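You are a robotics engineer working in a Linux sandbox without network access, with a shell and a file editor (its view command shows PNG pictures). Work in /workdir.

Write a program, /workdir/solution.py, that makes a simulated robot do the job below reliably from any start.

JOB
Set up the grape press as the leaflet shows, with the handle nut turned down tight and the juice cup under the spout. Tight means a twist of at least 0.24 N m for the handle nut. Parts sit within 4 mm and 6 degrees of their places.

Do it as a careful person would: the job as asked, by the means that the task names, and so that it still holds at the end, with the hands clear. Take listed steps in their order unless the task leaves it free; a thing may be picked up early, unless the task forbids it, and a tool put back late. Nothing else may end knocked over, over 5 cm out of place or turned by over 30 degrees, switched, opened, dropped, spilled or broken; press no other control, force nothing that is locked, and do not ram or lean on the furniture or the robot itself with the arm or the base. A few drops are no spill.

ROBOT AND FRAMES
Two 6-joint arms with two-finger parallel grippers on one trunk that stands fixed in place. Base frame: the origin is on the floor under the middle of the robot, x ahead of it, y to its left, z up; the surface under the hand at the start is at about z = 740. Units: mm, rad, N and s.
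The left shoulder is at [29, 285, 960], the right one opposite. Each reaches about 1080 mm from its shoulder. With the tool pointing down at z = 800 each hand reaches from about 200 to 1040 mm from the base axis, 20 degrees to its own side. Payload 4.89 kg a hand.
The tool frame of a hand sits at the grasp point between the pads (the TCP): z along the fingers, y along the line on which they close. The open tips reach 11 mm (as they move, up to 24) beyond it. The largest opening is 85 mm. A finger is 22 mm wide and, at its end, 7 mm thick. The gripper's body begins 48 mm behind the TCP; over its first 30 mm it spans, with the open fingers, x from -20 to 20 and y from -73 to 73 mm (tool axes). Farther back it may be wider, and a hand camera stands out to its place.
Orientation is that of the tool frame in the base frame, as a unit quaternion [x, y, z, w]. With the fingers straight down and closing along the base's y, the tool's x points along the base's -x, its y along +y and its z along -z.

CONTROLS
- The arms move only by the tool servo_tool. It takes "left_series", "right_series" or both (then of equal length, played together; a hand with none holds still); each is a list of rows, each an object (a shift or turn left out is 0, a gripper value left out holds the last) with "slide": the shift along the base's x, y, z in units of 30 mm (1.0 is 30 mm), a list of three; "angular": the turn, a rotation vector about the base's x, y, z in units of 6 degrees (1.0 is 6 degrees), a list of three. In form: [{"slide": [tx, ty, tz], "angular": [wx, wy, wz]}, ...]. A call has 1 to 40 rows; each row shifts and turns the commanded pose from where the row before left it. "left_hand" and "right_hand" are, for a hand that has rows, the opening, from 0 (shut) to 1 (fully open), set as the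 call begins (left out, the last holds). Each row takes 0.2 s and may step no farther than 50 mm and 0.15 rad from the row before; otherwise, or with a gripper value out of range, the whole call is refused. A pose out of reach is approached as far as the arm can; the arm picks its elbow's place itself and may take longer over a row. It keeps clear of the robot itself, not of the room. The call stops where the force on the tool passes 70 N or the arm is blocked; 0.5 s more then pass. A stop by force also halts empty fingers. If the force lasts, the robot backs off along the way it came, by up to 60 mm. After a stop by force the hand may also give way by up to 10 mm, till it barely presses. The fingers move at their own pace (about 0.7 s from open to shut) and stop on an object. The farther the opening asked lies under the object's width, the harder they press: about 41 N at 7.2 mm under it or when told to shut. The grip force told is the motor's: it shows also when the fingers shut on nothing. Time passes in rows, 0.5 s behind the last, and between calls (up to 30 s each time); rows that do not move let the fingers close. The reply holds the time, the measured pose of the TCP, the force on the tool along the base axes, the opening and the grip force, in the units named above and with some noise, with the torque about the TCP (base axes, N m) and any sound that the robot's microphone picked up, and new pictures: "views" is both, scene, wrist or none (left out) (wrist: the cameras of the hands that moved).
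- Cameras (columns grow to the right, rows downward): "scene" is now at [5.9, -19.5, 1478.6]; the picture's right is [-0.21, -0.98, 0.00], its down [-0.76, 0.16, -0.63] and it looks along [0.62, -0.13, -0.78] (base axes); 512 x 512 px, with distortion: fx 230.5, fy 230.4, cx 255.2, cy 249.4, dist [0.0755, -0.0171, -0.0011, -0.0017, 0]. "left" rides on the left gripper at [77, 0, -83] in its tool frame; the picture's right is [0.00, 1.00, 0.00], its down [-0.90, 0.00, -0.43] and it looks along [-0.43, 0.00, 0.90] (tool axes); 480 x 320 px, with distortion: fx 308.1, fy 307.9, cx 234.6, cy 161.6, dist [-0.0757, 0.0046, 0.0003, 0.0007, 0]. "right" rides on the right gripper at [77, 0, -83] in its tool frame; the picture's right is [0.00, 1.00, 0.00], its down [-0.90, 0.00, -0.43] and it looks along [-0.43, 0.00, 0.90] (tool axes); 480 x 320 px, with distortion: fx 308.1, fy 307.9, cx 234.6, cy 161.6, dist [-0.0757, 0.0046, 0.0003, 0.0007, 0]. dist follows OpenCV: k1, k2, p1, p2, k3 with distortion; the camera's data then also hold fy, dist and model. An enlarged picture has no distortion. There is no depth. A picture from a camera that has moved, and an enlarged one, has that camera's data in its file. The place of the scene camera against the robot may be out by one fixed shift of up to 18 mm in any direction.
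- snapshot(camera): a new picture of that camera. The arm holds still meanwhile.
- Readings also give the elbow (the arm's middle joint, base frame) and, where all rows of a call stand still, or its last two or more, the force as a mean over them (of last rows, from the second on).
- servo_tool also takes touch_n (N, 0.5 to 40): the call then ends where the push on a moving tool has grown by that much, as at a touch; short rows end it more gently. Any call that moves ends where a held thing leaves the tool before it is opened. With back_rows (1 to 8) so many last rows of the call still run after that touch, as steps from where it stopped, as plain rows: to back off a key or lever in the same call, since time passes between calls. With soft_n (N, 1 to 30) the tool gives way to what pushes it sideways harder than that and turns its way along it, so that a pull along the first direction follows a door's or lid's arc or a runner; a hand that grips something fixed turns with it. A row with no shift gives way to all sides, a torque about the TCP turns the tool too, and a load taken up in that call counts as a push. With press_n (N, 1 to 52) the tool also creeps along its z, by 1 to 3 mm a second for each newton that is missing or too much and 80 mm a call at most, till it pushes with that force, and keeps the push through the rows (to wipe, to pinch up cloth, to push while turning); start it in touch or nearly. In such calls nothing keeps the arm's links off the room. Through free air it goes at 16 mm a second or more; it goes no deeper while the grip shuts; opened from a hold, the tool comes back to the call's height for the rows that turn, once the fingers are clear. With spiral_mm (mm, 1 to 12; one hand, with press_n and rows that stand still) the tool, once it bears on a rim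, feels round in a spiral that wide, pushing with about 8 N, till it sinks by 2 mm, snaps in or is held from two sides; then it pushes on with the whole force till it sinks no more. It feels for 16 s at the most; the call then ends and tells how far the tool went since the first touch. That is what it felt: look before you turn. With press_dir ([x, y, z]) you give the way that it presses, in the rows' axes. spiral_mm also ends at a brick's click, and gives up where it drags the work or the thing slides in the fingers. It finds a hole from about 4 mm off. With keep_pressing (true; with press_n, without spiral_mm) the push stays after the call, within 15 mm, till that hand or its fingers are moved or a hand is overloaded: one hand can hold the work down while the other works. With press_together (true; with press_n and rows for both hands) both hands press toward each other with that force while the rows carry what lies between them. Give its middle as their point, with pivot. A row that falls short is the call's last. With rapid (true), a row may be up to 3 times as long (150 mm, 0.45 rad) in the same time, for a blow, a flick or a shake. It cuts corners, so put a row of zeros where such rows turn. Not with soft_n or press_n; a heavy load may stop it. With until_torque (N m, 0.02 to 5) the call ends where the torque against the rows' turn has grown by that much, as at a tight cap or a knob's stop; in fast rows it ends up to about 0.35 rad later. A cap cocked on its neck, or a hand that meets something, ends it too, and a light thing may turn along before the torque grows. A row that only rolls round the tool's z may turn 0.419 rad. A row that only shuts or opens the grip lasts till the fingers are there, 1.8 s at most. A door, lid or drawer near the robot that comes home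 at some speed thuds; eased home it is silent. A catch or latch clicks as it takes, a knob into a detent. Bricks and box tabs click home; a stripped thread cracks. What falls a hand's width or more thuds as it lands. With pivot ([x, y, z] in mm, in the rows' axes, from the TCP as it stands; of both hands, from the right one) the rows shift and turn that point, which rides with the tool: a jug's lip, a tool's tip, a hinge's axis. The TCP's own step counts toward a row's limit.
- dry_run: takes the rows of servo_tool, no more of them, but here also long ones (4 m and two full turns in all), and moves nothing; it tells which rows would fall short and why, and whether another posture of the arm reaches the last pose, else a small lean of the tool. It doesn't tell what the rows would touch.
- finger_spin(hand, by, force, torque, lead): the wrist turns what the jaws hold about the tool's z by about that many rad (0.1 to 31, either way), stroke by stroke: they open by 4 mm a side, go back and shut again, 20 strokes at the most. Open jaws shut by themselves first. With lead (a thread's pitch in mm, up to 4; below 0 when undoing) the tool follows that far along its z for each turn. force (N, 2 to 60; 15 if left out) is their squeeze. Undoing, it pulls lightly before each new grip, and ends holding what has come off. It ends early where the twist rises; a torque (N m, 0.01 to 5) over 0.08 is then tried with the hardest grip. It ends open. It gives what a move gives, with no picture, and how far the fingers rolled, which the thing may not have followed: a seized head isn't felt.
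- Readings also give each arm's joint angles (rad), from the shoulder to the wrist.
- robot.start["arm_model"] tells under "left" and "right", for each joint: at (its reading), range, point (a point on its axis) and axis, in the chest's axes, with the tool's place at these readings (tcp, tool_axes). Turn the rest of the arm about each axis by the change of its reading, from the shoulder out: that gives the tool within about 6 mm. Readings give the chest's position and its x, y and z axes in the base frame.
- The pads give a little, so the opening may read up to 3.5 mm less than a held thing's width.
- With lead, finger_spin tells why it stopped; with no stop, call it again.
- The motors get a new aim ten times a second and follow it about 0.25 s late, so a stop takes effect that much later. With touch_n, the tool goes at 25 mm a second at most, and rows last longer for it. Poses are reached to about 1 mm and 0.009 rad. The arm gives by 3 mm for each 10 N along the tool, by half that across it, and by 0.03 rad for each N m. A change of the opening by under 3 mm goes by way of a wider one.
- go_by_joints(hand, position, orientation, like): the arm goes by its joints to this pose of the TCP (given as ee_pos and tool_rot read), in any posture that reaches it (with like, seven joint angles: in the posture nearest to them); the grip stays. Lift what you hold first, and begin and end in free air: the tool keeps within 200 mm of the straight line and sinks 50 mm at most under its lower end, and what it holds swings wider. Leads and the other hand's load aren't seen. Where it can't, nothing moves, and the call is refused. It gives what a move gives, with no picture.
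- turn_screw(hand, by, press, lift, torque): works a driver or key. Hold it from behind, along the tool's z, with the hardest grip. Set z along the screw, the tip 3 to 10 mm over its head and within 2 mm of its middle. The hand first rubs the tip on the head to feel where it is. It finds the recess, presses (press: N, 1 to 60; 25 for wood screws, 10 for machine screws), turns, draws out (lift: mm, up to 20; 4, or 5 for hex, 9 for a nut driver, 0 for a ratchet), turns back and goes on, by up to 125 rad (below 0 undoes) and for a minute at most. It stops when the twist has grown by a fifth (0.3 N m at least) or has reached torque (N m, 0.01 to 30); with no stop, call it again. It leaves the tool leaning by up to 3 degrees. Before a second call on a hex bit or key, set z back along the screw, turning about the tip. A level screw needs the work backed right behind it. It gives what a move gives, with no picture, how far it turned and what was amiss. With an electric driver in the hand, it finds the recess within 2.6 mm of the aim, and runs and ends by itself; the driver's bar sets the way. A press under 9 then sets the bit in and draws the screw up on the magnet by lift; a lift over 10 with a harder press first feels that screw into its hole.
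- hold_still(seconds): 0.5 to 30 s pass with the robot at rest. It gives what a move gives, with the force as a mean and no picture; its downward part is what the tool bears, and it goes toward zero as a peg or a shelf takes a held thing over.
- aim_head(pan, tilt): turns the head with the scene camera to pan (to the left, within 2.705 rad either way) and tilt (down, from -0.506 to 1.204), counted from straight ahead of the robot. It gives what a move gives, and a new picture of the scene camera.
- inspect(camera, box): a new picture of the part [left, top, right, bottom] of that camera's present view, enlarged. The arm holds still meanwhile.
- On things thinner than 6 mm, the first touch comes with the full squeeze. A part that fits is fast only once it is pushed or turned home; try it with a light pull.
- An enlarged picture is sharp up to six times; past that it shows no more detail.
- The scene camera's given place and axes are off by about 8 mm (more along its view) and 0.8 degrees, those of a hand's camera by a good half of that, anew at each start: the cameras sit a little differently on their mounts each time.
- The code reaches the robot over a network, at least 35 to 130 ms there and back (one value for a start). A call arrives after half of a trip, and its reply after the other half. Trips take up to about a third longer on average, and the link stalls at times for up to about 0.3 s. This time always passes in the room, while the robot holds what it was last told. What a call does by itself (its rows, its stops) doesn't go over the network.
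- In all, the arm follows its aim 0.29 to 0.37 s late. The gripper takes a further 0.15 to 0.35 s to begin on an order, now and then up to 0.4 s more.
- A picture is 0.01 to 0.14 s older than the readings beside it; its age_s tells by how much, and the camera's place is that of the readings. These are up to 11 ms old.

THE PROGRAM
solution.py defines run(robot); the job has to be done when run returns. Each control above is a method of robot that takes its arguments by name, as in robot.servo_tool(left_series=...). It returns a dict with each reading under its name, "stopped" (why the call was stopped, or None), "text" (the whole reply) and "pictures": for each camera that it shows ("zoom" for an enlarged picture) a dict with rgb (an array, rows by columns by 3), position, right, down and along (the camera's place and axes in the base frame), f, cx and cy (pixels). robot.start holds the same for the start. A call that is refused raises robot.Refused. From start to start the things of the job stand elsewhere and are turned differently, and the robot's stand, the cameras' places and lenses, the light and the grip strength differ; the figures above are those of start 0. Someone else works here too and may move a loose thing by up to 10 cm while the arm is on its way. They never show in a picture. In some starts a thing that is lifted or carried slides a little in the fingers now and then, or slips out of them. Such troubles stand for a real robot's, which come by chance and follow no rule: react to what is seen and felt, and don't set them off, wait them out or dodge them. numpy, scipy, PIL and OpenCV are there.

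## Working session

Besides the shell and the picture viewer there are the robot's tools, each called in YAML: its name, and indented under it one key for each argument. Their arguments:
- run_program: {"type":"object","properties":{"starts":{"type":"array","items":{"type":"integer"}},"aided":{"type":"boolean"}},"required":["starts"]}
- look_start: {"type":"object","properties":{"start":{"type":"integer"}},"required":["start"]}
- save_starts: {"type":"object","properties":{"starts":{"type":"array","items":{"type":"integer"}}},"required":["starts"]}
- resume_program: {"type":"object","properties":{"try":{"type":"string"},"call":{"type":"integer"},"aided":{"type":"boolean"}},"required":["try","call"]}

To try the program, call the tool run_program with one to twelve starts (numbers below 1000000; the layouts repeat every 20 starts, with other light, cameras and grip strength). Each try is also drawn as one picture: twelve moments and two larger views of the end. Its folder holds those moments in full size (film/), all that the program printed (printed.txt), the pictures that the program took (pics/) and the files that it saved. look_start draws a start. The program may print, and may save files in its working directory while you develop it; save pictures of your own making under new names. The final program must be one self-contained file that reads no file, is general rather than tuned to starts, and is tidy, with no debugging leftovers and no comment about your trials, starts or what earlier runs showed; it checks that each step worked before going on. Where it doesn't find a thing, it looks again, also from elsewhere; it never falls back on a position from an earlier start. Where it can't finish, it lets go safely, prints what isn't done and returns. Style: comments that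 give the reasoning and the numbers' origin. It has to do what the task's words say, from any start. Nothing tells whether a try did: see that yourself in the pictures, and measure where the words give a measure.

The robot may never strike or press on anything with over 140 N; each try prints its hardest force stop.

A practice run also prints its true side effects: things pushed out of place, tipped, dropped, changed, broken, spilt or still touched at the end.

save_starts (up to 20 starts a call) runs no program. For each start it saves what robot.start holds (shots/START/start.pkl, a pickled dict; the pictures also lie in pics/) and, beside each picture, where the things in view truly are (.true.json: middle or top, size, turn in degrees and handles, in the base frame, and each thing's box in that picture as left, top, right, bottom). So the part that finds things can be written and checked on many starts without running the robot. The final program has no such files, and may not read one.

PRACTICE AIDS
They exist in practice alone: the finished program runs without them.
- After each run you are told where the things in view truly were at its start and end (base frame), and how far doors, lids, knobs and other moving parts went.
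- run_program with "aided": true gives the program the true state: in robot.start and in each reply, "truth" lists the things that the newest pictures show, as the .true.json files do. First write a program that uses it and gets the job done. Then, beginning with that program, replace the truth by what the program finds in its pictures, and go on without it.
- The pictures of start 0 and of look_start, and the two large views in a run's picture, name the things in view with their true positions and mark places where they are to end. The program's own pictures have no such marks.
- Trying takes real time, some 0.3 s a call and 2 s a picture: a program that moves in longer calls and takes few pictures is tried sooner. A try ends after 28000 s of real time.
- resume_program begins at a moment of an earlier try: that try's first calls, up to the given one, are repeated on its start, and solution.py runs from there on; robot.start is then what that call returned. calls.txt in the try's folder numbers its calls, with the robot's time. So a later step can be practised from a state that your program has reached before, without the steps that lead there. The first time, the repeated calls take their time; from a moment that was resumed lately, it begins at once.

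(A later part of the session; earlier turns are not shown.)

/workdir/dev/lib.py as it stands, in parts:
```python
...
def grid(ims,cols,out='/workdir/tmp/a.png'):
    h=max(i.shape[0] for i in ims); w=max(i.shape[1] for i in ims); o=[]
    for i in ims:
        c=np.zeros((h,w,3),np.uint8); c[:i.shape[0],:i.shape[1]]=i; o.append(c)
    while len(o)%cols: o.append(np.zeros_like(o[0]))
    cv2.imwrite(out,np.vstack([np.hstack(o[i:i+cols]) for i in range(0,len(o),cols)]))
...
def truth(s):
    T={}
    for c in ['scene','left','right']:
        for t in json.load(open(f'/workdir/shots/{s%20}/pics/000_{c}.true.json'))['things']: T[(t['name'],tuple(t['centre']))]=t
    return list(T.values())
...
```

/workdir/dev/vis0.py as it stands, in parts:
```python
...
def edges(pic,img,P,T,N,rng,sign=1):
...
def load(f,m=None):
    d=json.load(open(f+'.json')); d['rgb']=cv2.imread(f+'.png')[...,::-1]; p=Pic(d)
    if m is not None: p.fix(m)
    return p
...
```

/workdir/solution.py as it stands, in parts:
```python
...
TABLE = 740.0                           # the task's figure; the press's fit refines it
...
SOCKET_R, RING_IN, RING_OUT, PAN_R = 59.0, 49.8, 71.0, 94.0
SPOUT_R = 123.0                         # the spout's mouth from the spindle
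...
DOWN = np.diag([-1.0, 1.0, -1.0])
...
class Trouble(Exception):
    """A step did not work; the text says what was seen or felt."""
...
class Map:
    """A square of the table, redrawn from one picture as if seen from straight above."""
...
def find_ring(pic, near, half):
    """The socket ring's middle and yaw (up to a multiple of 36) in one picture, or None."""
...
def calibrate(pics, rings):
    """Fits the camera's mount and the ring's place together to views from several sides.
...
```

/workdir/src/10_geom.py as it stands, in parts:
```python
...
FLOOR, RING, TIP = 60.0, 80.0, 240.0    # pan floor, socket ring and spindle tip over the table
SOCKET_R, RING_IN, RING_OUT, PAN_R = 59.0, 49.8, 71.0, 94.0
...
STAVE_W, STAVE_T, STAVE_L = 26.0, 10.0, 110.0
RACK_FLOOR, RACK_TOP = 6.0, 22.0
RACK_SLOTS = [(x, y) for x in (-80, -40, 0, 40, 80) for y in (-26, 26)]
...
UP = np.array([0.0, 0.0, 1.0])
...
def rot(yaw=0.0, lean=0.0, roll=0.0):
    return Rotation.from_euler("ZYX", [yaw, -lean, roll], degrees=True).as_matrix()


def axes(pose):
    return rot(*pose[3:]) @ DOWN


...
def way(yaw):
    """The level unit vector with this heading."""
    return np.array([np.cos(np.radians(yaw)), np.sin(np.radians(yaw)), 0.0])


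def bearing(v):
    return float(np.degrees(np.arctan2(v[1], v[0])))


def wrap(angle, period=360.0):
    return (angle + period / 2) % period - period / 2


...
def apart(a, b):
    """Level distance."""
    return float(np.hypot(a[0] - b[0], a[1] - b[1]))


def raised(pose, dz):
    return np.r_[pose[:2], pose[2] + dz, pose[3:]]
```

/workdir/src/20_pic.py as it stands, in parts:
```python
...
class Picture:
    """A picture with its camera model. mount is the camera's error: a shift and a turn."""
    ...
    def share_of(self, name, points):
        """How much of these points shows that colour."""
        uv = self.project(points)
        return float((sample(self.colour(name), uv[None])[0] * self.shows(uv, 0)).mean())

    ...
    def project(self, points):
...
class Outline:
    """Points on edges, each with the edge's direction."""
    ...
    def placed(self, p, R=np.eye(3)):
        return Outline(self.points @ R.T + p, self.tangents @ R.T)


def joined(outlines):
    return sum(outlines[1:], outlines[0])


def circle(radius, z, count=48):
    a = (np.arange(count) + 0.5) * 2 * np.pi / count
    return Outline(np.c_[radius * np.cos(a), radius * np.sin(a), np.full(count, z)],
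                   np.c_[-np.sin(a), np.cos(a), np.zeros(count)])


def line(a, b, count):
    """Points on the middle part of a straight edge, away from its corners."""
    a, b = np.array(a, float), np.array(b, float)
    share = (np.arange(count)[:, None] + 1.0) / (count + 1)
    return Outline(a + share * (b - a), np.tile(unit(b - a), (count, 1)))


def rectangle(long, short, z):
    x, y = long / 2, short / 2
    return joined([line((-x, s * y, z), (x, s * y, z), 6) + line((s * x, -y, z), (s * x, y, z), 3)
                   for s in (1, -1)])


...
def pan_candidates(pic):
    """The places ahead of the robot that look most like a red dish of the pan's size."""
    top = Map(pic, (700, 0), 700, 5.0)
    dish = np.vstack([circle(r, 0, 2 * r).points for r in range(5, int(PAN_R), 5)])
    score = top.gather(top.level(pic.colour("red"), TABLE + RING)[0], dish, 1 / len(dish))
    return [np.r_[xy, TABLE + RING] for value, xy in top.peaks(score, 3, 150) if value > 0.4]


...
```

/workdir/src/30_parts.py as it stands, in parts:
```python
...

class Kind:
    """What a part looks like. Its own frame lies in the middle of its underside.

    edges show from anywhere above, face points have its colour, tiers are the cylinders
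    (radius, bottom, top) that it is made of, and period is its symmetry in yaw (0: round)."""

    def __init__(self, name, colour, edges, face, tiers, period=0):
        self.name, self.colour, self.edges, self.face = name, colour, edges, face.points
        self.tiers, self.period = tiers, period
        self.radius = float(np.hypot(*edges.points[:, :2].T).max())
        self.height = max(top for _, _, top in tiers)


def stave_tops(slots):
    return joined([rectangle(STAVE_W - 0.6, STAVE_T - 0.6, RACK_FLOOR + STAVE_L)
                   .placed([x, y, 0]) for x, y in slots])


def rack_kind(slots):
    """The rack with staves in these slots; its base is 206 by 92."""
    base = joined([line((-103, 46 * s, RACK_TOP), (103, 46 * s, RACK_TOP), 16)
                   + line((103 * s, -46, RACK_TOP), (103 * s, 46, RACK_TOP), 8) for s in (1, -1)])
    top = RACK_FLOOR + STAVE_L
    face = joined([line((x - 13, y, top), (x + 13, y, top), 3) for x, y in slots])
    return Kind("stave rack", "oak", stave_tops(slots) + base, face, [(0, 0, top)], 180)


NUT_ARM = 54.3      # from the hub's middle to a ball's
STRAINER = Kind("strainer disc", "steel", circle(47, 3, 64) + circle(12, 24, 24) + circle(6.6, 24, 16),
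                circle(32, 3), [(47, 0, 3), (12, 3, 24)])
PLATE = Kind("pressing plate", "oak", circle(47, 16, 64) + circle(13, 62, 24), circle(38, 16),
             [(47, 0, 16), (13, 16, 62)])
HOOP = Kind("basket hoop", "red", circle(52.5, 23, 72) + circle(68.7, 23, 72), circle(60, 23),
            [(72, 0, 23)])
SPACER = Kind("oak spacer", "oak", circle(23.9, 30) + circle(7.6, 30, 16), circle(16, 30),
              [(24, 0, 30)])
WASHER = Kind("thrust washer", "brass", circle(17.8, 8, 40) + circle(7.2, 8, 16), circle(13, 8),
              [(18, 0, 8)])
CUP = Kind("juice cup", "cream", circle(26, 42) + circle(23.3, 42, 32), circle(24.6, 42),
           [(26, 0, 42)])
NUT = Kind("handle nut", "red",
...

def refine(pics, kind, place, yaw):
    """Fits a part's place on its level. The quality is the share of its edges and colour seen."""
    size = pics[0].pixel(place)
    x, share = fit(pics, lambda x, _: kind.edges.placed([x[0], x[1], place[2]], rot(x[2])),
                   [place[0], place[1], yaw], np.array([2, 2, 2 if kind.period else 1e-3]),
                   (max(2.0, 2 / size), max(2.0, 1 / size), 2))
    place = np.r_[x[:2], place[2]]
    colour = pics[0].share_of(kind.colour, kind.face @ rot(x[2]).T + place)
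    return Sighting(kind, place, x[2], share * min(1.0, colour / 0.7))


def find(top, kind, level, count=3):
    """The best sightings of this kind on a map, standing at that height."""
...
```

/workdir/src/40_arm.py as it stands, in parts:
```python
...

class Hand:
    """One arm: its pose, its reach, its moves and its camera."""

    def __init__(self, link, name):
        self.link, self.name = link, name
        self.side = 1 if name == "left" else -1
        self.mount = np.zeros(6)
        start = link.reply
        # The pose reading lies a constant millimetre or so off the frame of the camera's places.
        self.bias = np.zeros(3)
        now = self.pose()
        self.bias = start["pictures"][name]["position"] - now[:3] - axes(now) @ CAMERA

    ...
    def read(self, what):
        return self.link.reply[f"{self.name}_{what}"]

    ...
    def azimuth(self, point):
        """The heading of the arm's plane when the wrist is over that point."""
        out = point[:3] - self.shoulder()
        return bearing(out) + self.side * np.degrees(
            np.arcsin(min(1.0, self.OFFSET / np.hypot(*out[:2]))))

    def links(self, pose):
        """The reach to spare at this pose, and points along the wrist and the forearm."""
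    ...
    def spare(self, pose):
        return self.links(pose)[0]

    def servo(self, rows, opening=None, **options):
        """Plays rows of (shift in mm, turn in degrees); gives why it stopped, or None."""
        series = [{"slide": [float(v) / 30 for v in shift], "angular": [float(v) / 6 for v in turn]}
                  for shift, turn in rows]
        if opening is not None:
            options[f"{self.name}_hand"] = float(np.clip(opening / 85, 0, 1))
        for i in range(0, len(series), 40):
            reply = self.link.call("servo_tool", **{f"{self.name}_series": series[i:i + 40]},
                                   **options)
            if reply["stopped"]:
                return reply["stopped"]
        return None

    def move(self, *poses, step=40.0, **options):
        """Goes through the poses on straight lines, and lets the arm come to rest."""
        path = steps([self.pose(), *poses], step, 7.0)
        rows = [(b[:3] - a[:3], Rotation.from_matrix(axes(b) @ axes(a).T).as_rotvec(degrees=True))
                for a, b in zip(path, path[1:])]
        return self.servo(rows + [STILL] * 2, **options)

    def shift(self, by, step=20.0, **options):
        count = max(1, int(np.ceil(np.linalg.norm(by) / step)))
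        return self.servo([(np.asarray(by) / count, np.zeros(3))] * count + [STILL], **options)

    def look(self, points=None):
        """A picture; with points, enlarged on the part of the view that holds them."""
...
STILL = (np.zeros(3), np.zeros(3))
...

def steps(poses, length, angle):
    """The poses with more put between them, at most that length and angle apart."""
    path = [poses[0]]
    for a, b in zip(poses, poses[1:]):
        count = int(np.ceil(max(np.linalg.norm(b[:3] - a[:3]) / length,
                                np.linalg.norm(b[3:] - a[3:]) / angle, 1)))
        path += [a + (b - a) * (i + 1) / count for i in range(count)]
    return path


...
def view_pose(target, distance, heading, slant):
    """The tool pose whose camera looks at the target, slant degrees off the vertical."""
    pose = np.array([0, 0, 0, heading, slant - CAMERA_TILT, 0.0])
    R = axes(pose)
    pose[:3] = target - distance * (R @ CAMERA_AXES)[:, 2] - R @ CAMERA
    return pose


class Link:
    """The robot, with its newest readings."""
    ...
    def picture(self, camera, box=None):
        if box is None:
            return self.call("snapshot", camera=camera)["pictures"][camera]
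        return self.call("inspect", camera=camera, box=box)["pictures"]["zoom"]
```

View /workdir/tmp/a.png

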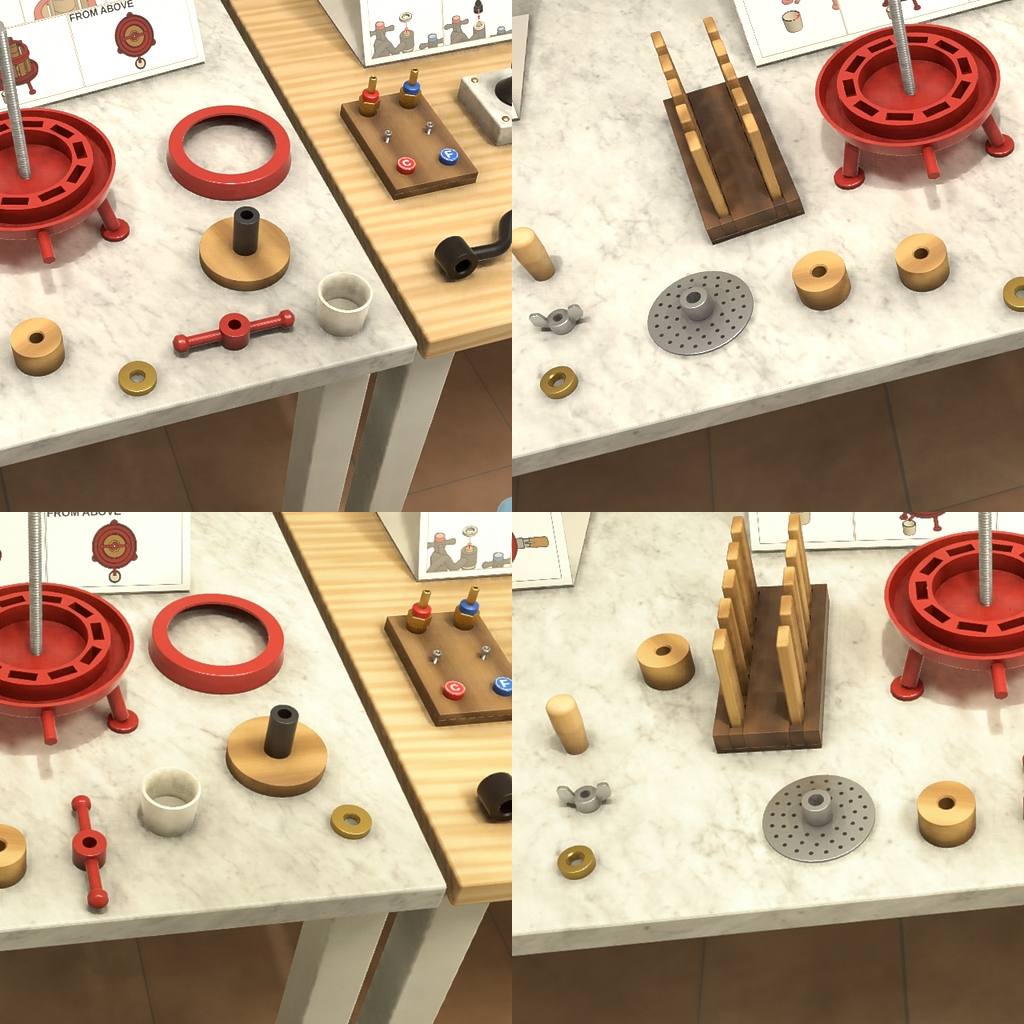

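```bash
cd /workdir && cat > tmp/f12.py <<'E'
exec(open('/workdir/dev/lib.py').read())
ims=[]
for s in (0,1,2,5,8,13):
    st=pickle.load(open(f'shots/{s}/start.pkl','rb')); p=Picture(st['pictures']['scene'])
    C=pan_candidates(p); print(s,len(C),C[0])
    C=C[0]; uv=p.project(C+[120,0,0]).astype(int)
    # draw candidate lines: bottom edge at +130,+160,+190
    im=cv2.resize(np.ascontiguousarray(p.rgb[...,::-1]).astype(np.uint8),None,fx=3,fy=3,interpolation=cv2.INTER_CUBIC)
    for dx,z,col in ((130,0,(0,255,0)),(190,0,(0,255,255)),(130,200,(255,0,255)),(220,200,(255,0,0))):
        for u,v in p.project(line((C[0]+dx,C[1]-260,740+z),(C[0]+dx,C[1]+260,740+z),52).points)*3+1: cv2.circle(im,(int(u),int(v)),1,col,-1)
    ims.append(im[uv[1]*3-200:uv[1]*3+160,uv[0]*3-220:uv[0]*3+220])
grid(ims,3)
E
python tmp/f12.py
```

```text
0 3 [720. -95. 820.]
1 3 [775. -60. 820.]
2 3 [835. -90. 820.]
5 3 [855. -30. 820.]
8 3 [830. -40. 820.]
13 3 [805.  -5. 820.]
```

View /workdir/tmp/a.png

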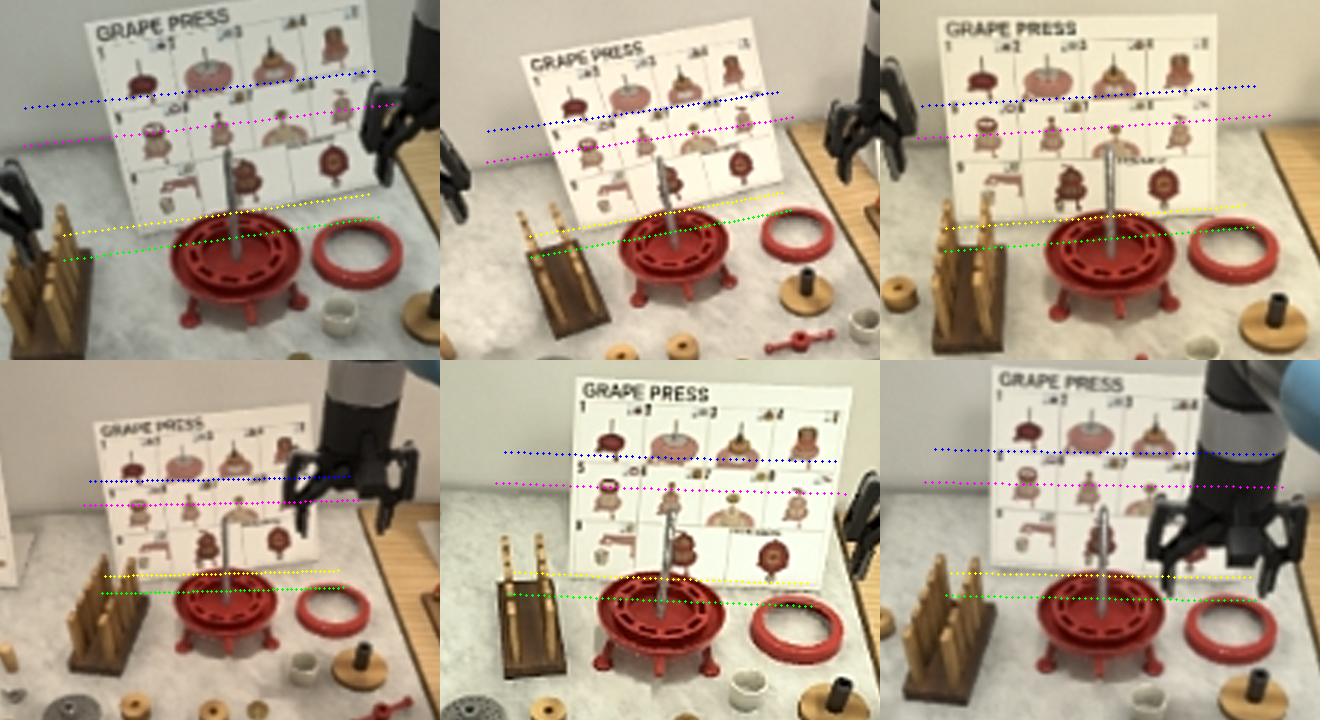

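```bash
cd /workdir && cat > src/35_room.py <<'E'
# ---------------------------------------------------------------- the room

def tip_reach(opening):
    """How far the finger tips stand beyond the TCP: they swing on links 57 mm long."""
    return np.sqrt(57.1 ** 2 - (opening / 2 - 4.9) ** 2) - 33


def gripper_balls(opening):
    """Balls (x, y, z, radius) in the tool frame that fill the gripper and its camera."""
    half, tip = opening / 2, tip_reach(opening)
    swing = np.radians(41.2) - np.arcsin((half - 4.9) / 57.1)
    heel, joint = (half + 8, tip - 43), (half + 25.8, tip - 50)
    elbow = (30.6 + 31.8 * np.cos(swing - 0.13), -83 + 31.8 * np.sin(swing - 0.13))
    balls = [(10, half + y, tip - z, 1) for y in (1, 6) for z in (1, 12, 24, 36)]
    for a, b, x, radius in ((heel, joint, 5, 6.5), (joint, elbow, 7.5, 6.5), (heel, (12.7, -76.6), 14, 6)):
        balls += [(x, y, z, radius) for y, z in np.linspace(a, b, 4)]
    balls += [(10, 8, -59, 11), (10, 22, -59, 11), (15, 22, -82, 16)]
    balls = np.vstack([np.array(balls) * (sx, sy, 1, 1) for sx in (1, -1) for sy in (1, -1)])
    body = [(0, 0, z, 41) for z in (-115, -145, -175, -205)]
    cable_box = [(-53, y, z, 3) for y in (-14, -5, 5, 14) for z in (-86, -115)]
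    return np.vstack([balls, body, cable_box, [(84, 0, -97, 19), (58, 0, -110, 14)]])


def solid(place, radius, bottom, top, yaw=0.0, half=(0.0, 0.0)):
    """An upright box of these half sizes, widened by radius; heights count from place."""
    return [place[0], place[1], np.radians(yaw), *half, radius, place[2] + bottom, place[2] + top]


class Room:
    """Where the press and the parts stand, and what has been fitted so far."""

    def __init__(self, ring):
        self.foot = np.r_[ring[:2], ring[2] - RING]     # the table under the spindle
        self.spout = 180.0                              # its bearing from the spindle
        self.things = []                                # every part that no hand holds

    def solids(self, without=()):
        out = way(self.spout)
        solids = [solid(self.foot, PAN_R + 2, 45, RING - 4), solid(self.foot, RING_OUT, 45, RING),
                  solid(self.foot, 6, FLOOR, TIP),
                  solid(self.foot + 105 * out, 6, 52, 68, self.spout, (16, 0))]
        solids += [solid(self.foot + 100 * way(self.spout + a), 19, 0, 60) for a in (60, 180, 300)]
        for thing in self.things:
            if thing not in without:
                solids += thing.solids()
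        return np.array(solids)

    def clearance(self, balls, solids):
        """The least gap between the balls and the solids, the table and the leaflet."""
        x, y, yaw, half_x, half_y, radius, bottom, top = solids.T
        dx, dy, z = balls[:, :1] - x, balls[:, 1:2] - y, balls[:, 2:3]
        along, across = dx * np.cos(yaw) + dy * np.sin(yaw), dy * np.cos(yaw) - dx * np.sin(yaw)
        beside = np.hypot(np.maximum(np.abs(along) - half_x, 0),
                          np.maximum(np.abs(across) - half_y, 0)) - radius
        gap = np.hypot(np.maximum(beside, 0), np.maximum(np.maximum(z - top, bottom - z), 0)).min(1)
        high = balls[:, 2] - self.foot[2]
        # The leaflet's foot is 180 to 200 mm behind the spindle, and it leans back by over 1 in 5.
        leaflet = 165 + 0.2 * high + (balls[:, :3] - self.foot) @ way(self.spout)
        return float((np.minimum(gap, np.minimum(high, leaflet)) - balls[:, 3]).min())


E
python - <<'E'
import re
s=open('/workdir/src/30_parts.py').read()
i=s.index('class Kind:'); j=s.index('def refine')
new='''class Kind:
    """What a part looks like. Its own frame lies in the middle of its underside.

    edges show from anywhere above, face points have its colour, tiers are the cylinders
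    (radius, bottom, top) and boxes the boxes (half length, half width, top) that it is made of,
    and period is its symmetry in yaw (0: round)."""

    def __init__(self, name, colour, edges, face, tiers=(), boxes=(), period=0):
        self.name, self.colour, self.edges, self.face = name, colour, edges, face.points
        self.tiers, self.boxes, self.period = tiers, boxes, period
        self.radius = float(np.hypot(*edges.points[:, :2].T).max())
        self.height = max(part[2] for part in (*tiers, *boxes))

    def hull(self):
        """Points on its outside, under 20 mm apart."""
        rims = [circle(r, z, int(r / 2) + 4).points for radius, bottom, top in self.tiers
                for r in np.arange(radius, 0, -20) for z in (bottom, top)]
        faces = [[(x, y, z)] for length, width, top in self.boxes for y in (-width, width)
                 for x in np.linspace(-length, length, int(length / 10) + 2)
                 for z in np.linspace(0, top, int(top / 20) + 2)]
        return np.vstack(rims + faces)


STAVE = Kind("oak stave", "oak", rectangle(STAVE_W - 0.6, STAVE_T - 0.6, STAVE_L),
             line((-13, 0, STAVE_L), (13, 0, STAVE_L), 3),
             boxes=[(STAVE_W / 2, STAVE_T / 2, STAVE_L)], period=180)


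def rack_kind(slots):
    """The rack with staves in these slots; its base is 206 by 92."""
    base = [line((-103, 46 * s, RACK_TOP), (103, 46 * s, RACK_TOP), 16)
            + line((103 * s, -46, RACK_TOP), (103 * s, 46, RACK_TOP), 8) for s in (1, -1)]
    tops = [STAVE.edges.placed([x, y, RACK_FLOOR]) for x, y in slots]
    face = Outline(*[np.vstack([STAVE.face + (x, y, RACK_FLOOR) for x, y in slots])] * 2)
    return Kind("stave rack", "oak", joined(base + tops), face, boxes=[(103, 46, RACK_TOP)], period=180)


NUT_ARM = 54.3      # from the hub's middle to a ball's
STRAINER = Kind("strainer disc", "steel", circle(47, 3, 64) + circle(12, 24, 24) + circle(6.6, 24, 16),
                circle(32, 3), [(47, 0, 3), (12, 3, 24)])
PLATE = Kind("pressing plate", "oak", circle(47, 16, 64) + circle(13, 62, 24), circle(38, 16),
             [(47, 0, 16), (13, 16, 62)])
HOOP = Kind("basket hoop", "red", circle(52.5, 23, 72) + circle(68.7, 23, 72), circle(60, 23),
            [(72, 0, 23)])
SPACER = Kind("oak spacer", "oak", circle(23.9, 30) + circle(7.6, 30, 16), circle(16, 30),
              [(24, 0, 30)])
WASHER = Kind("thrust washer", "brass", circle(17.8, 8, 40) + circle(7.2, 8, 16), circle(13, 8),
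              [(18, 0, 8)])
CUP = Kind("juice cup", "cream", circle(26, 42) + circle(23.3, 42, 32),
           circle(24.6, 42, 12) + circle(15, 42, 36), [(26, 0, 42)])
NUT = Kind("handle nut", "red",
           joined([circle(14.9, 22, 24), circle(6.2, 22, 12)]
                  + [line((18 * s, y, 11), (46 * s, y, 11), 6) for s in (1, -1) for y in (-5, 5)]
                  + [circle(8, 11, 12)[circle(8, 11, 12).points[:, 0] * s > -5].placed([NUT_ARM * s, 0, 0])
                     for s in (1, -1)]),
           line((-60, 0, 16), (-8, 0, 16), 8) + line((8, 0, 16), (60, 0, 16), 8),
           [(15, 0, 22)], [(NUT_ARM + 8, 8, 19)], 180)
RACK = rack_kind(RACK_SLOTS)


class Sighting:
    """A part seen at place (the middle of its underside), turned by yaw."""

    def __init__(self, kind, place, yaw, quality=1.0):
        self.kind, self.place, self.yaw, self.quality = kind, place, yaw, quality

    def outline(self):
        return self.kind.edges.placed(self.place, rot(self.yaw))

    def solids(self):
        return ([solid(self.place, *tier) for tier in self.kind.tiers]
                + [solid(self.place, 0, 0, top, self.yaw, half) for *half, top in self.kind.boxes])


'''
open('/workdir/src/30_parts.py','w').write(s[:i]+new+s[j:])
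E
cat > tmp/r1.py <<'E'
exec(open('/workdir/dev/lib.py').read())
class FL: pass
def hand(name):
    h=Hand.__new__(Hand); h.name=name; h.side=1 if name=='left' else -1; return h
H=[hand('left'),hand('right')]
def balls(h,pose,op):
    b=gripper_balls(op); P=b[:,:3]@axes(pose).T+pose[:3]; sp,L=h.links(pose)
    return sp,np.vstack([np.c_[P,b[:,3]],np.c_[L,np.full(len(L),58)]])
for s in range(20):
    st=pickle.load(open(f'shots/{s}/start.pkl','rb')); C=pan_candidates(Picture(st['pictures']['scene']))[0]
    C[0]=min(830,round((C[0]-30)/50)*50+30); C[1]=round((C[1]-10)/50)*50+10
    room=Room(C); sv=np.array([t['centre'] for t in truth(s) if t['name']=='oak stave'],float)
    c=sv.mean(0); u=np.linalg.svd((sv-c)[:,:2])[2][0]; yaw=wrap(bearing(u),180)
    sv=sv[np.argsort(sv@way(yaw))]
    socks=[Sighting(STAVE,room.foot+59*way(a)+60*UP,a+90) for a in range(18,360,36)]
    room.things=socks+[Sighting(PLATE,room.foot+84*UP,0)]
    out=f'{s} {C[:2]} rack {c[:2].round()} {yaw:.0f}'
    for h in H:
      for lean in (36,46):
        t=''
        for p in sv:
            pose=np.r_[p[:2]-7*way(yaw)[:2],856+3+40,yaw,lean,0]; t+='#' if h.spare(pose)>12 else '.'
        t+=' '
        cl=[]
        for k in socks:
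            ok=False
            for hd in (k.yaw,k.yaw+180):
                az=h.azimuth(k.place); hd=az+wrap(hd-az)
                pose=np.r_[k.place[:2]-7*way(hd)[:2],910+3,hd,lean,0]
                c_=room.clearance(balls(h,pose,22)[1],room.solids([k])); cl.append(c_)
                if abs(hd-az)<135 and h.spare(raised(pose,125))>10: ok=True
            t+='#' if ok else '.'
        out+=f' |{h.name[0]}{lean} {t}'
        if s==0: print(lean,min(cl))
    print(out)
E
python tmp/r1.py
```

```text
36 5.156627872167103
46 -5.9548495310936005
36 5.156627872167103
46 -5.9548495310936005
0 [730. -90.] rack [747. 173.] -6 |l36 ########## ########## |l46 ########## ########## |r36 ########## ########## |r46 ########## ##########
1 [780. -40.] rack [791. 102.] 10 |l36 ########## #########. |l46 ########## #########. |r36 ########## ########## |r46 ########## ##########
2 [830. -90.] rack [821. 111.] -2 |l36 ########## ########.. |l46 ########## ########.. |r36 ########## .######### |r46 ########## .#########
3 [ 680. -190.] rack [695. -16.] 6 |l36 ########## ########.# |l46 ########## ########.# |r36 ########## ########## |r46 ########## ##########
4 [680. -40.] rack [675. 224.] -13 |l36 ########## ########## |l46 ########## ########## |r36 ########## ########## |r46 ########## ##########
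5 [830. -40.] rack [822. 171.] -12 |l36 ########## ########.. |l46 ########## ########.. |r36 #######... .######### |r46 #######.#. .#########
6 [730.  10.] rack [706. 266.] 7 |l36 ########## ########## |l46 ########## ########## |r36 ########.# ########## |r46 ########## ##########
7 [ 780. -140.] rack [786. 123.] 17 |l36 ########## ########.. |l46 ########## ########.. |r36 ########## ########## |r46 ########## ##########
8 [830. -40.] rack [846. 158.] 12 |l36 ########## ########.. |l46 ########## ########.. |r36 ########.. .######### |r46 ########.# .#########
9 [730. -90.] rack [730. 102.] 13 |l36 ########## ########## |l46 ########## ########## |r36 ########## ########## |r46 ########## ##########
10 [730. -90.] rack [775. 125.] 0 |l36 ########## ########## |l46 ########## ########## |r36 ########## ########## |r46 ########## ##########
11 [680. -90.] rack [667. 168.] -2 |l36 ########## ########## |l46 ########## ########## |r36 ########## ########## |r46 ########## ##########
12 [780. -40.] rack [776. 204.] -25 |l36 ########## #########. |l46 ########## #########. |r36 #.#..##.#. ########## |r46 ###..##.#. ##########
13 [830.  10.] rack [804. 231.] -6 |l36 ########## ########.. |l46 ########## #########. |r36 ####.#.#.. ..######## |r46 ####.#.#.. .#########
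14 [ 780. -190.] rack [800. -10.] -9 |l36 ########## #######... |l46 ########## ########.. |r36 ########## ########## |r46 ########## ##########
15 [630. -90.] rack [650. 157.] 7 |l36 ########## ########## |l46 ########## ########## |r36 ########## ########## |r46 ########## ##########
16 [ 680. -140.] rack [677. 104.] -36 |l36 ########## ########.# |l46 ########## ########## |r36 ########## ########## |r46 ########## ##########
17 [780.  10.] rack [792. 247.] -13 |l36 ########## #########. |l46 ########## ########## |r36 .#.#.#.... .######### |r46 ##.#.#.#.. .#########
18 [630. -90.] rack [616. 158.] 1 |l36 ########## ########## |l46 ########## ########## |r36 ########## ########## |r46 ########## ##########
19 [830. -90.] rack [846.  73.] -1 |l36 ########## ########.. |l46 ########## ########.. |r36 ########## .######### |r46 ########## .#########
```

```bash
cd /workdir && python - <<'E'
s=open('/workdir/src/40_arm.py').read()
s=s.replace('''        self.mount = np.zeros(6)
        start = link.reply''','''        self.mount = np.zeros(6)
        self.room = self.foot = self.hold = None    # foot: the room's, as this hand measures it
        start = link.reply''')
s=s.replace('''    def servo(self, rows''','''    def balls(self, pose, opening):
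        """Balls that fill the gripper and the wrist (58 mm round its axes) at this pose."""
        tool, arm = gripper_balls(opening), self.links(pose)[1]
        return np.vstack([np.c_[tool[:, :3] @ axes(pose).T + pose[:3], tool[:, 3]],
                          np.c_[arm, np.full(len(arm), 58.0)]])

    def reaches(self, pose):
        # The last joint turns 175 degrees either way from the arm's plane.
        return self.spare(pose) > 6 and abs(pose[3] - self.azimuth(pose)) < 160

    def travel(self, goal, opening=None):
        """Goes to the goal by the shortest route that is in reach and keeps clear of the room."""
        start, room, hold = self.pose(), self.room, self.hold
        width = hold.width if hold else max(self.read("width"), opening or 0)
        solids, hull = room.solids(), hold.kind.hull() if hold else None

        def gap(pose, headroom=0.0):
            if not self.reaches(pose):
                return -np.inf
            balls = self.balls(pose, width)
            if hold:
                place, R = hold.part(pose)
                balls = np.vstack([balls, np.c_[hull @ R.T + place, np.zeros(len(hull))]])
            lowest = (balls[:, 2] - balls[:, 3]).min() - room.foot[2]
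            return min(room.clearance(balls, solids), lowest - headroom)

        # Level legs keep 12 mm off what is known and 80 mm over the table, for what is not;
        # upright legs may stay as close as their ends are.
        headroom = 68.0 if apart(start, goal) > 60 else 0.0
        close = [min(gap(end) - 1, 5.0) for end in (start, goal)]
        routes = [[start, start, goal, goal]]
        for z in np.r_[start[2], goal[2], np.arange(min(start[2], goal[2]) + 25, TABLE + 480, 25)]:
            up, over = raised(start, z - start[2]), raised(goal, z - goal[2])
            routes.append([start, up, over, goal])
            routes += [[start, up, np.r_[(room.foot + 150 * way(a))[:2], z, turned], over, goal]
                       for a in range(0, 360, 45) for turned in (goal[3:], (start + goal)[3:] / 2)]
        routes.sort(key=lambda route: np.linalg.norm(np.diff(route, axis=0)[:, :3], axis=1).sum())
        for route in routes:
            if (all(gap(pose, headroom) > 12 for pose in route[1:-1])
                    and all(gap(pose, headroom) > 12 for pose in steps(route[1:-1], 15, 6))
                    and all(gap(pose) > least for leg, least in zip((route[:2], route[-2:]), close)
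                            for pose in steps(leg, 10, 6))):
                stopped = self.move(*route[1:], step=30 if hold else 45, opening=opening)
                if stopped:
                    raise Trouble(f"the {self.name} arm was stopped on its way: {stopped}")
                return
        raise Trouble(f"the {self.name} arm has no clear way to {np.round(goal[:3])}")

    def servo(self, rows''')
s=s.replace('''        path = steps([self.pose(), *poses], step, 7.0)
        rows = [(b[:3] - a[:3], Rotation.from_matrix(axes(b) @ axes(a).T).as_rotvec(degrees=True))
                for a, b in zip(path, path[1:])]
        return self.servo(rows + [STILL] * 2, **options)
''','''        rows = []
        for leg in zip([self.pose(), *poses], poses):
            path = steps(leg, step, 7.0)
            if np.abs(leg[1] - leg[0]).max() > 0.01:
                # The arm lags by a row and a half; a still row keeps it from cutting the corner.
                rows += [(b[:3] - a[:3], turn_between(a, b)) for a, b in zip(path, path[1:])] + [STILL]
        return self.servo(rows + [STILL], **options)

    def settle(self, goal, point=np.zeros(3), within=0.5):
        """Corrects the pose till that point of the tool is where the goal has it.

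        A move lands about 1 mm and half a degree off, so smaller turns are not worth making."""
        for _ in range(5):
            now = self.pose()
            turn = turn_between(now, goal)
            miss = goal[:3] + axes(goal) @ point - now[:3] - axes(now) @ point
            if np.linalg.norm(turn) > 0.8:
                self.move(goal)
            elif np.hypot(*miss[:2]) > within or abs(miss[2]) > 2 * within:
                self.servo([(0.8 * miss, np.zeros(3)), STILL])
            else:
                return
''')
s=s.replace('''def steps(poses''','''def turn_between(a, b):
    return Rotation.from_matrix(axes(b) @ axes(a).T).as_rotvec(degrees=True)


def steps(poses''')
s=s.replace('''class Hand:''','''class Hold:
    """How a part sits in a hand. It is upright when the tool has this lean and roll; then its
    own frame lies at offset (ahead, left, up) from the TCP and is turned by twist."""

    def __init__(self, kind, width, lean, offset, roll=0.0):
        self.kind, self.width, self.lean, self.roll = kind, width, lean, roll
        self.offset = np.array(offset, float)

    def tool(self, place, heading):
        """The tool pose that has the part upright at this place."""
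        return np.r_[place - rot(heading) @ self.offset, heading, self.lean, self.roll]

    def part(self, pose):
        """The part's place and axes at this tool pose."""
        R = rot(*pose[3:]) @ rot(0, self.lean, self.roll).T
        return pose[:3] + R @ self.offset, R

    def point(self):
        """The part's place in the tool frame."""
        return (rot(0, self.lean, self.roll) @ DOWN).T @ self.offset


class Hand:''')
open('/workdir/src/40_arm.py','w').write(s)
E
cat > src/60_job.py <<'E'
# ---------------------------------------------------------------- the job

# The spindle rises through a part while it is lowered, so the hand leans out of its way, the
# more the deeper the part goes. The offsets put the pads' middle on the part's axis and leave
# about 2 mm under the finger tips.
GRIPS = {STRAINER: Hold(STRAINER, 24, 43, (9, 0, -30)), PLATE: Hold(PLATE, 26, 41, (9, 0, -54)),
         SPACER: Hold(SPACER, 48, 32, (8, 0, -28)), WASHER: Hold(WASHER, 36, 0, (0, 0, -24)),
         NUT: Hold(NUT, 30, 0, (0, 0, -27)), STAVE: Hold(STAVE, 10, 36, (7, 0, -112)),
         HOOP: Hold(HOOP, 18, 36, (7, 61, -32)), CUP: Hold(CUP, 52, 36, (8, 0, -36))}
LOOSE = [STRAINER, PLATE, HOOP, SPACER, SPACER, WASHER, NUT, CUP, RACK]
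SURE = 0.6      # true sightings reach a quality of 0.75 and more, look-alikes about 0.5


class Job:
    def __init__(self, robot):
        self.link = Link(robot)
        self.hands = [Hand(self.link, "left"), Hand(self.link, "right")]
        self.busy = None
        self.room = None
        self.loose = []

    # -------------------------------------------------------- finding

    def park(self, hand):
        goal = np.array([420, hand.side * 520, TABLE + 360, 0, 0, 0.0])
        if hand.room:
            hand.travel(goal)
        else:
            hand.move(raised(hand.pose(), max(0, TABLE + 340 - hand.pose()[2])), goal)

    def use(self, hand):
        if self.busy not in (None, hand):
            self.park(self.busy)
        self.busy = hand

    def view(self, hand, target, distance, turn=0.0, slant=20.0):
        """Brings the camera to look at the target; a flatter view takes less reach."""
        heading = hand.azimuth(target) + turn
        while hand.spare(view_pose(target, distance, heading, slant)) < 25 and slant < 70:
            slant += 3
        self.use(hand)
        hand.travel(view_pose(target, distance, heading, slant))

    def measure_press(self, hand, near):
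        pics, rings, half = [], [], 60
        for turn, slant, distance in ((0, 25, 370), (65, 45, 330), (0, 58, 330), (-65, 45, 330), (-20, 25, 370)):
            self.view(hand, near, distance, turn, slant)
            pic = hand.look(circle(RING_OUT + half / 2 + 5, 0).points + near)
            ring = find_ring(pic, near, half)
            if ring is not None:
                pics.append(pic)
                rings.append(ring)
                near, half = np.r_[ring[:2], TABLE + RING], 15
        hand.mount, ring, miss = calibrate(pics, rings)
        hand.foot = np.r_[ring[:2], ring[2] - RING]
        return ring

    def find_press(self):
        for hand in self.hands:
            self.park(hand)
        near = pan_candidates(Picture(self.link.picture("scene")))[0]
        self.room = Room(near)
        for hand in self.hands:
            hand.room = self.room
        rings = []
        for hand in self.hands:
            rings.append(self.measure_press(hand, near))
            near, self.room.foot = rings[-1][:3], hand.foot
        self.room.foot = np.mean([hand.foot for hand in self.hands], 0)
        yaw = rings[0][3] + wrap(rings[1][3] - rings[0][3], 36) / 2
        self.view(self.busy, self.room.foot, 450)
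        pic = self.busy.look()
        marks = np.vstack([line((100, 0, 62), (SPOUT_R, 0, 60), 6).points]
                          + [[105 * way(a) + 4 * UP] * 2 for a in (60, 180, 300)])
        self.room.spout = max(yaw + np.arange(0, 360, 36),
                              key=lambda a: pic.share_of("red", marks @ rot(a).T + self.room.foot))

    def missing(self):
        kinds = list(LOOSE)
        for thing in self.loose:
            kinds.remove(thing.kind)
        return kinds

    def survey(self):
        for dx, dy in ((-150, -130), (30, -180), (-150, 130), (10, 270), (-150, -300), (-150, 300)):
            if not self.missing():
                return
            target = self.room.foot + (dx, dy, 0)
            hand = self.hands[dy < 0]
            self.view(hand, target, 450, -hand.azimuth(target))
            top = Map(hand.look(), target, 330, 1.5)
            for kind in dict.fromkeys(self.missing()):
                for seen in find(top, kind, hand.foot[2]):
                    if (seen.quality > SURE and kind in self.missing()
                            and all(apart(seen.place, thing.place) > 15 for thing in self.loose)):
                        self.loose.append(seen)
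                        self.room.things.append(seen)
        if self.missing():
            raise Trouble("not found: " + ", ".join(kind.name for kind in self.missing()))

    # -------------------------------------------------------- picking

    def best_heading(self, hand, grip, place, headings, opening, without, rise, pic=None):
        """Of these headings, the one with most room for the hand, and its merit in mm."""
        solids, best = self.room.solids(without), (-np.inf, None)
        middle = hand.azimuth(place)
        for heading in middle + wrap(np.array(headings) - middle):
            pose = grip.tool(place, heading)
            if abs(heading - middle) > 135 or not hand.reaches(raised(pose, rise)):
                continue
            balls = hand.balls(pose, opening)
            if self.room.clearance(balls, solids) < -0.5:
                continue
            body = balls[np.linalg.norm(balls[:, :3] - pose[:3], axis=1) > 45]
            merit = (min(self.room.clearance(body, solids), 25) - abs(heading - middle) / 15
                     + min(hand.spare(raised(pose, rise)), 100) / 5)
            best = max(best, (merit, heading), key=lambda option: option[0])
        return best

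    def pick_headings(self, thing):
        return thing.yaw + np.arange(0, 360, thing.kind.period or 10)

    def pick(self, hand, thing):
        grip = GRIPS[thing.kind]
        opening = min(85, grip.width + (14 if thing.kind is STAVE else 26))
        _, heading = self.best_heading(hand, grip, thing.place, self.pick_headings(thing), opening, [thing], 45)
        self.use(hand)
        hand.travel(raised(grip.tool(thing.place, heading), 75), opening)
        pic = hand.look(thing.outline().points)
        seen = refine([pic], thing.kind, thing.place - (0, 0, self.room.foot[2] - hand.foot[2]) * np.array(0), thing.yaw)
        note("close", thing.kind.name, seen.place - thing.place, seen.yaw - thing.yaw, seen.quality, pic=pic, outline=seen.outline())
        if thing.kind.period:
            heading += wrap(seen.yaw - heading, 180)
        goal = grip.tool(seen.place, heading)
        hand.move(raised(goal, 30))
        stopped = hand.move(goal, step=5, touch_n=6)
        if stopped:
            raise Trouble(stopped)
        hand.settle(goal, grip.point())
        hand.servo([STILL] * 3, opening=0)
        pose = hand.pose()
        note("grip", hand.read("width"), hand.read("ft_force"), pose - goal)
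        hand.hold = Hold(thing.kind, grip.width, pose[4], rot(pose[3]).T @ (seen.place - pose[:3]))
        hand.hold.offset[1] = grip.offset[1]
        self.room.things.remove(thing)
        if thing in self.loose:
            self.loose.remove(thing)
        stopped = hand.shift(UP * 30, step=10)
        held(hand, "lifted")
        if stopped:
            raise Trouble(stopped)

    def let_go(self, hand, place, yaw, opening):
        hold = hand.hold
        hand.servo([STILL] * 3, opening=opening)
        hand.hold = None
        self.room.things.append(Sighting(hold.kind, place, yaw))
        hand.shift(UP * 32, step=10)

    def choose(self, thing, goal, headings, rise):
        grip = GRIPS[thing.kind]
        def merit(hand):
            return min(self.best_heading(hand, grip, thing.place, self.pick_headings(thing), grip.width + 14, [thing], 75)[0],
                       self.best_heading(hand, grip, goal, headings, grip.width + 12, [], rise)[0]) + 5 * (hand is self.busy)
        return max(self.hands, key=merit)

    def thread(self, kind, level):
        thing = next(thing for thing in self.loose if thing.kind is kind)
        rise = TIP + 16 - level
        hand = self.choose(thing, self.room.foot + level * UP, range(0, 360, 10), rise)
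        self.pick(hand, thing)
        hold, seat = hand.hold, hand.foot + level * UP
        _, heading = self.best_heading(hand, hold, seat, range(0, 360, 10), hold.width + 12, [], rise)
        hand.travel(hold.tool(seat + rise * UP, heading))
        held(hand, "over")
        goal = hold.tool(hand.foot + (TIP + 3) * UP, heading)
        hand.move(goal)
        hand.settle(goal, hold.point())
        stopped = hand.shift(-15 * UP, step=3, touch_n=5)
        note("enter", stopped, hold.part(hand.pose())[0] - hand.foot, hand.read("ft_force"))
        if stopped:
            hand.servo([STILL] * 3, press_n=10, spiral_mm=5, press_dir=[0, 0, -1])
            note("spiral", self.link.reply["text"][:300], hold.part(hand.pose())[0] - hand.foot)
        if kind is NUT:
            return hand
        for _ in range(4):
            left = hold.part(hand.pose())[0][2] - seat[2]
            stopped = hand.shift(-(left + 4) * UP, step=5, touch_n=10)
            note("down", stopped, hold.part(hand.pose())[0] - seat, hand.read("ft_force"))
            if hold.part(hand.pose())[0][2] - seat[2] < 5:
                break
        self.let_go(hand, self.room.foot + level * UP, 0, hold.width + 14)

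    def staves(self):
        rack = next(thing for thing in self.loose if thing.kind is RACK)
        waiting = [Sighting(STAVE, rack.place + rot(rack.yaw) @ (x, y, RACK_FLOOR), rack.yaw) for x, y in RACK_SLOTS]
        waiting.sort(key=lambda stave: stave.place[0])
        free = [self.room.spout + a for a in range(18, 360, 36)]
        grip = GRIPS[STAVE]
        def merit(hand, a):
            return self.best_heading(hand, grip, hand.foot + SOCKET_R * way(a) + FLOOR * UP, (a + 90, a - 90), 22, [], 130)[0]
        main = max(self.hands, key=lambda hand: min(hand.spare(grip.tool(stave.place, rack.yaw + 0)) if abs(wrap(rack.yaw)) < 90 else hand.spare(grip.tool(stave.place, rack.yaw + 180)) for stave in waiting))
        other = self.hands[main is self.hands[0]]
        free.sort(key=lambda a: merit(main, a))
        for a in free:
            hand = main if merit(main, a) > 0 else other
            stave = next(s for s in waiting if self.best_heading(hand, grip, s.place, self.pick_headings(s), 24, [s], 100)[0] > -20)
            waiting.remove(stave)
            self.pick(hand, stave)
            hold, seat = hand.hold, hand.foot + SOCKET_R * way(a) + FLOOR * UP
            _, heading = self.best_heading(hand, hold, seat, (a + 90, a - 90), 22, [], 130)
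            hand.travel(hold.tool(seat + 35 * UP, heading))
            held(hand, "over")
            goal = hold.tool(seat + 23 * UP, heading)
            hand.move(goal)
            hand.settle(goal, hold.point())
            stopped = hand.shift(-26 * UP, step=3, touch_n=5)
            note("enter", stopped, rot(heading).T @ (hold.part(hand.pose())[0] - seat), hand.read("ft_force"))
            if hold.part(hand.pose())[0][2] - seat[2] > 5:
                hand.servo([STILL] * 3, press_n=10, spiral_mm=4, press_dir=[0, 0, -1])
                note("spiral", self.link.reply["text"][:300], rot(heading).T @ (hold.part(hand.pose())[0] - seat))
            self.let_go(hand, seat, a + 90, 22)

    def work(self):
        self.find_press()
        self.survey()
        rack = next(thing for thing in self.loose if thing.kind is RACK)
        self.thread(STRAINER, 60)
        self.thread(PLATE, 84)
        self.staves()
E
python - <<'E'
s=open('/workdir/src/60_job.py').read()
s=s.replace('''        waiting = [Sighting(STAVE, rack.place + rot(rack.yaw) @ (x, y, RACK_FLOOR), rack.yaw) for x, y in RACK_SLOTS]
''','''        waiting = self.waiting
''')
s=s.replace('''        self.thread(STRAINER, 60)''','''        self.waiting = [Sighting(STAVE, rack.place + rot(rack.yaw) @ (x, y, RACK_FLOOR), rack.yaw) for x, y in RACK_SLOTS]
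        self.room.things += self.waiting
        self.thread(STRAINER, 60)''')
s=s.replace("thing.place - (0, 0, self.room.foot[2] - hand.foot[2]) * np.array(0)","thing.place")
open('/workdir/src/60_job.py','w').write(s)
E
cat > dev/trace.py <<'E'


import pickle, traceback, time
LOG=[]; OUT=open('trace.txt','w'); JOB=[None]
def fmt(a):
    if isinstance(a,(float,np.floating)): return f'{a:.2f}'
    if isinstance(a,(list,np.ndarray)):
        try: return str(np.round(np.array(a,float),1))
        except Exception: return str(a)
    return str(a)
def note(*a,**k):
    link=JOB[0].link
    t=f"[{link.calls} p{link.pics} t{link.reply['clock']:.0f}] "+' '.join(fmt(x) for x in a)
    OUT.write(t+'\n'); OUT.flush()
    if 'pic' in k:
        p=k.pop('pic'); k['pic']=dict(rgb=p.rgb.astype(np.uint8),position=p.p,right=p.R[:,0],down=p.R[:,1],along=p.R[:,2],f=p.f[0],fy=p.f[1],cx=p.c[0],cy=p.c[1],dist=p.dist)
        if 'outline' in k: k['outline']=k['outline'].points
    LOG.append((t,k))
def held(hand,tag):
    pic=hand.look(); place,R=hand.hold.part(hand.pose()); k=hand.hold.kind
    c=place+R@[0,0,k.height/2]
    T=[t for t in JOB[0].link.truth if t['name']==k.name]
    e=min((rot(hand.pose()[3]).T@(np.array(t['centre'])-c) for t in T),key=np.linalg.norm) if T else None
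    note('held',tag,k.name,hand.read('width'),hand.read('ft_force'),hand.read('ft_torque'),'truth',e,pic=pic,pose=hand.pose(),place=place,R=R,kind=k.name,err=e,width=hand.read('width'))
_call=Link.call
Link.calls=0; Link.pics=0; Link.truth=[]
def call(self,control,**a):
    r=_call(self,control,**a); self.calls+=1; self.pics+=len(r.get('pictures',{}))>0
    if r.get('truth'): self.truth=r['truth']['things'] if isinstance(r['truth'],dict) else r['truth']
    if 'ound' in r.get('text','') and 'Sound' in r['text'] or 'heard' in r.get('text',''): note('SOUND',r['text'][-200:])
    return r
Link.call=call
def run(robot):
    np.set_printoptions(precision=2,suppress=True,linewidth=200)
    job=Job(robot); JOB[0]=job
    try: job.work(); print('done',job.link.calls,job.link.reply['clock'],round(time.process_time()))
    except Exception as e: note(traceback.format_exc()); print('FAILED',repr(e)[:300])
    pickle.dump(LOG,open('log.pkl','wb'))
E
cat src/*.py dev/trace.py > solution.py; python -c "import solution"
```

```text
(no output)
```

run_program:
  starts: [0]
  aided: true

```text
start 0: the program ran to its end; ended at 104 s after 46 calls; force stops 0; side effects: gp strainer is still touched; picture: runs/010_start0/film.png
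truly, at the start (base frame, mm): strainer disc middle [539.0, 150.0, 752.0], turned 64.0 degrees; pressing plate middle [605.0, -351.0, 771.0], turned 125.0 degrees; oak spacer middle [515.0, 2.0, 755.0], turned -73.0 degrees; oak spacer middle [544.0, -83.0, 755.0], turned 8.0 degrees; thrust washer middle [571.0, -145.0, 744.0], turned 97.0 degrees; oak stave middle [670.0, 207.0, 801.0], turned 174.0 degrees; oak stave middle [710.0, 203.0, 801.0], turned 174.0 degrees; oak stave middle [750.0, 198.0, 801.0], turned 174.0 degrees; oak stave middle [790.0, 194.0, 801.0], turned 174.0 degrees; oak stave middle [830.0, 190.0, 801.0], turned 174.0 degrees; oak stave middle [665.0, 155.0, 801.0], turned 174.0 degrees; oak stave middle [705.0, 151.0, 801.0], turned 174.0 degrees; oak stave middle [744.0, 147.0, 801.0], turned 174.0 degrees; oak stave middle [784.0, 143.0, 801.0], turned 174.0 degrees; oak stave middle [824.0, 138.0, 801.0], turned 174.0 degrees; basket hoop middle [758.0, -279.0, 751.0], turned 90.0 degrees
truly, at the end (base frame, mm): strainer disc middle [538.0, 150.0, 782.0], turned 64.0 degrees; pressing plate middle [605.0, -351.0, 771.0], turned 125.0 degrees; oak spacer middle [515.0, 2.0, 755.0], turned -73.0 degrees; oak spacer middle [544.0, -83.0, 755.0], turned 8.0 degrees; thrust washer middle [571.0, -145.0, 744.0], turned 97.0 degrees; oak stave middle [670.0, 207.0, 801.0], turned 174.0 degrees; oak stave middle [710.0, 203.0, 801.0], turned 174.0 degrees; oak stave middle [750.0, 198.0, 801.0], turned 174.0 degrees; oak stave middle [790.0, 194.0, 801.0], turned 174.0 degrees; oak stave middle [830.0, 190.0, 801.0], turned 174.0 degrees; oak stave middle [665.0, 155.0, 801.0], turned 174.0 degrees; oak stave middle [705.0, 151.0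, 801.0], turned 174.0 degrees; oak stave middle [744.0, 147.0, 801.0], turned 174.0 degrees; oak stave middle [784.0, 143.0, 801.0], turned 174.0 degrees; oak stave middle [824.0, 138.0, 801.0], turned 174.0 degrees; basket hoop middle [758.0, -279.0, 751.0], turned 90.0 degrees
FAILED TypeError('loop of ufunc does not support argument 0 of type float which has no callable sqrt method')
```

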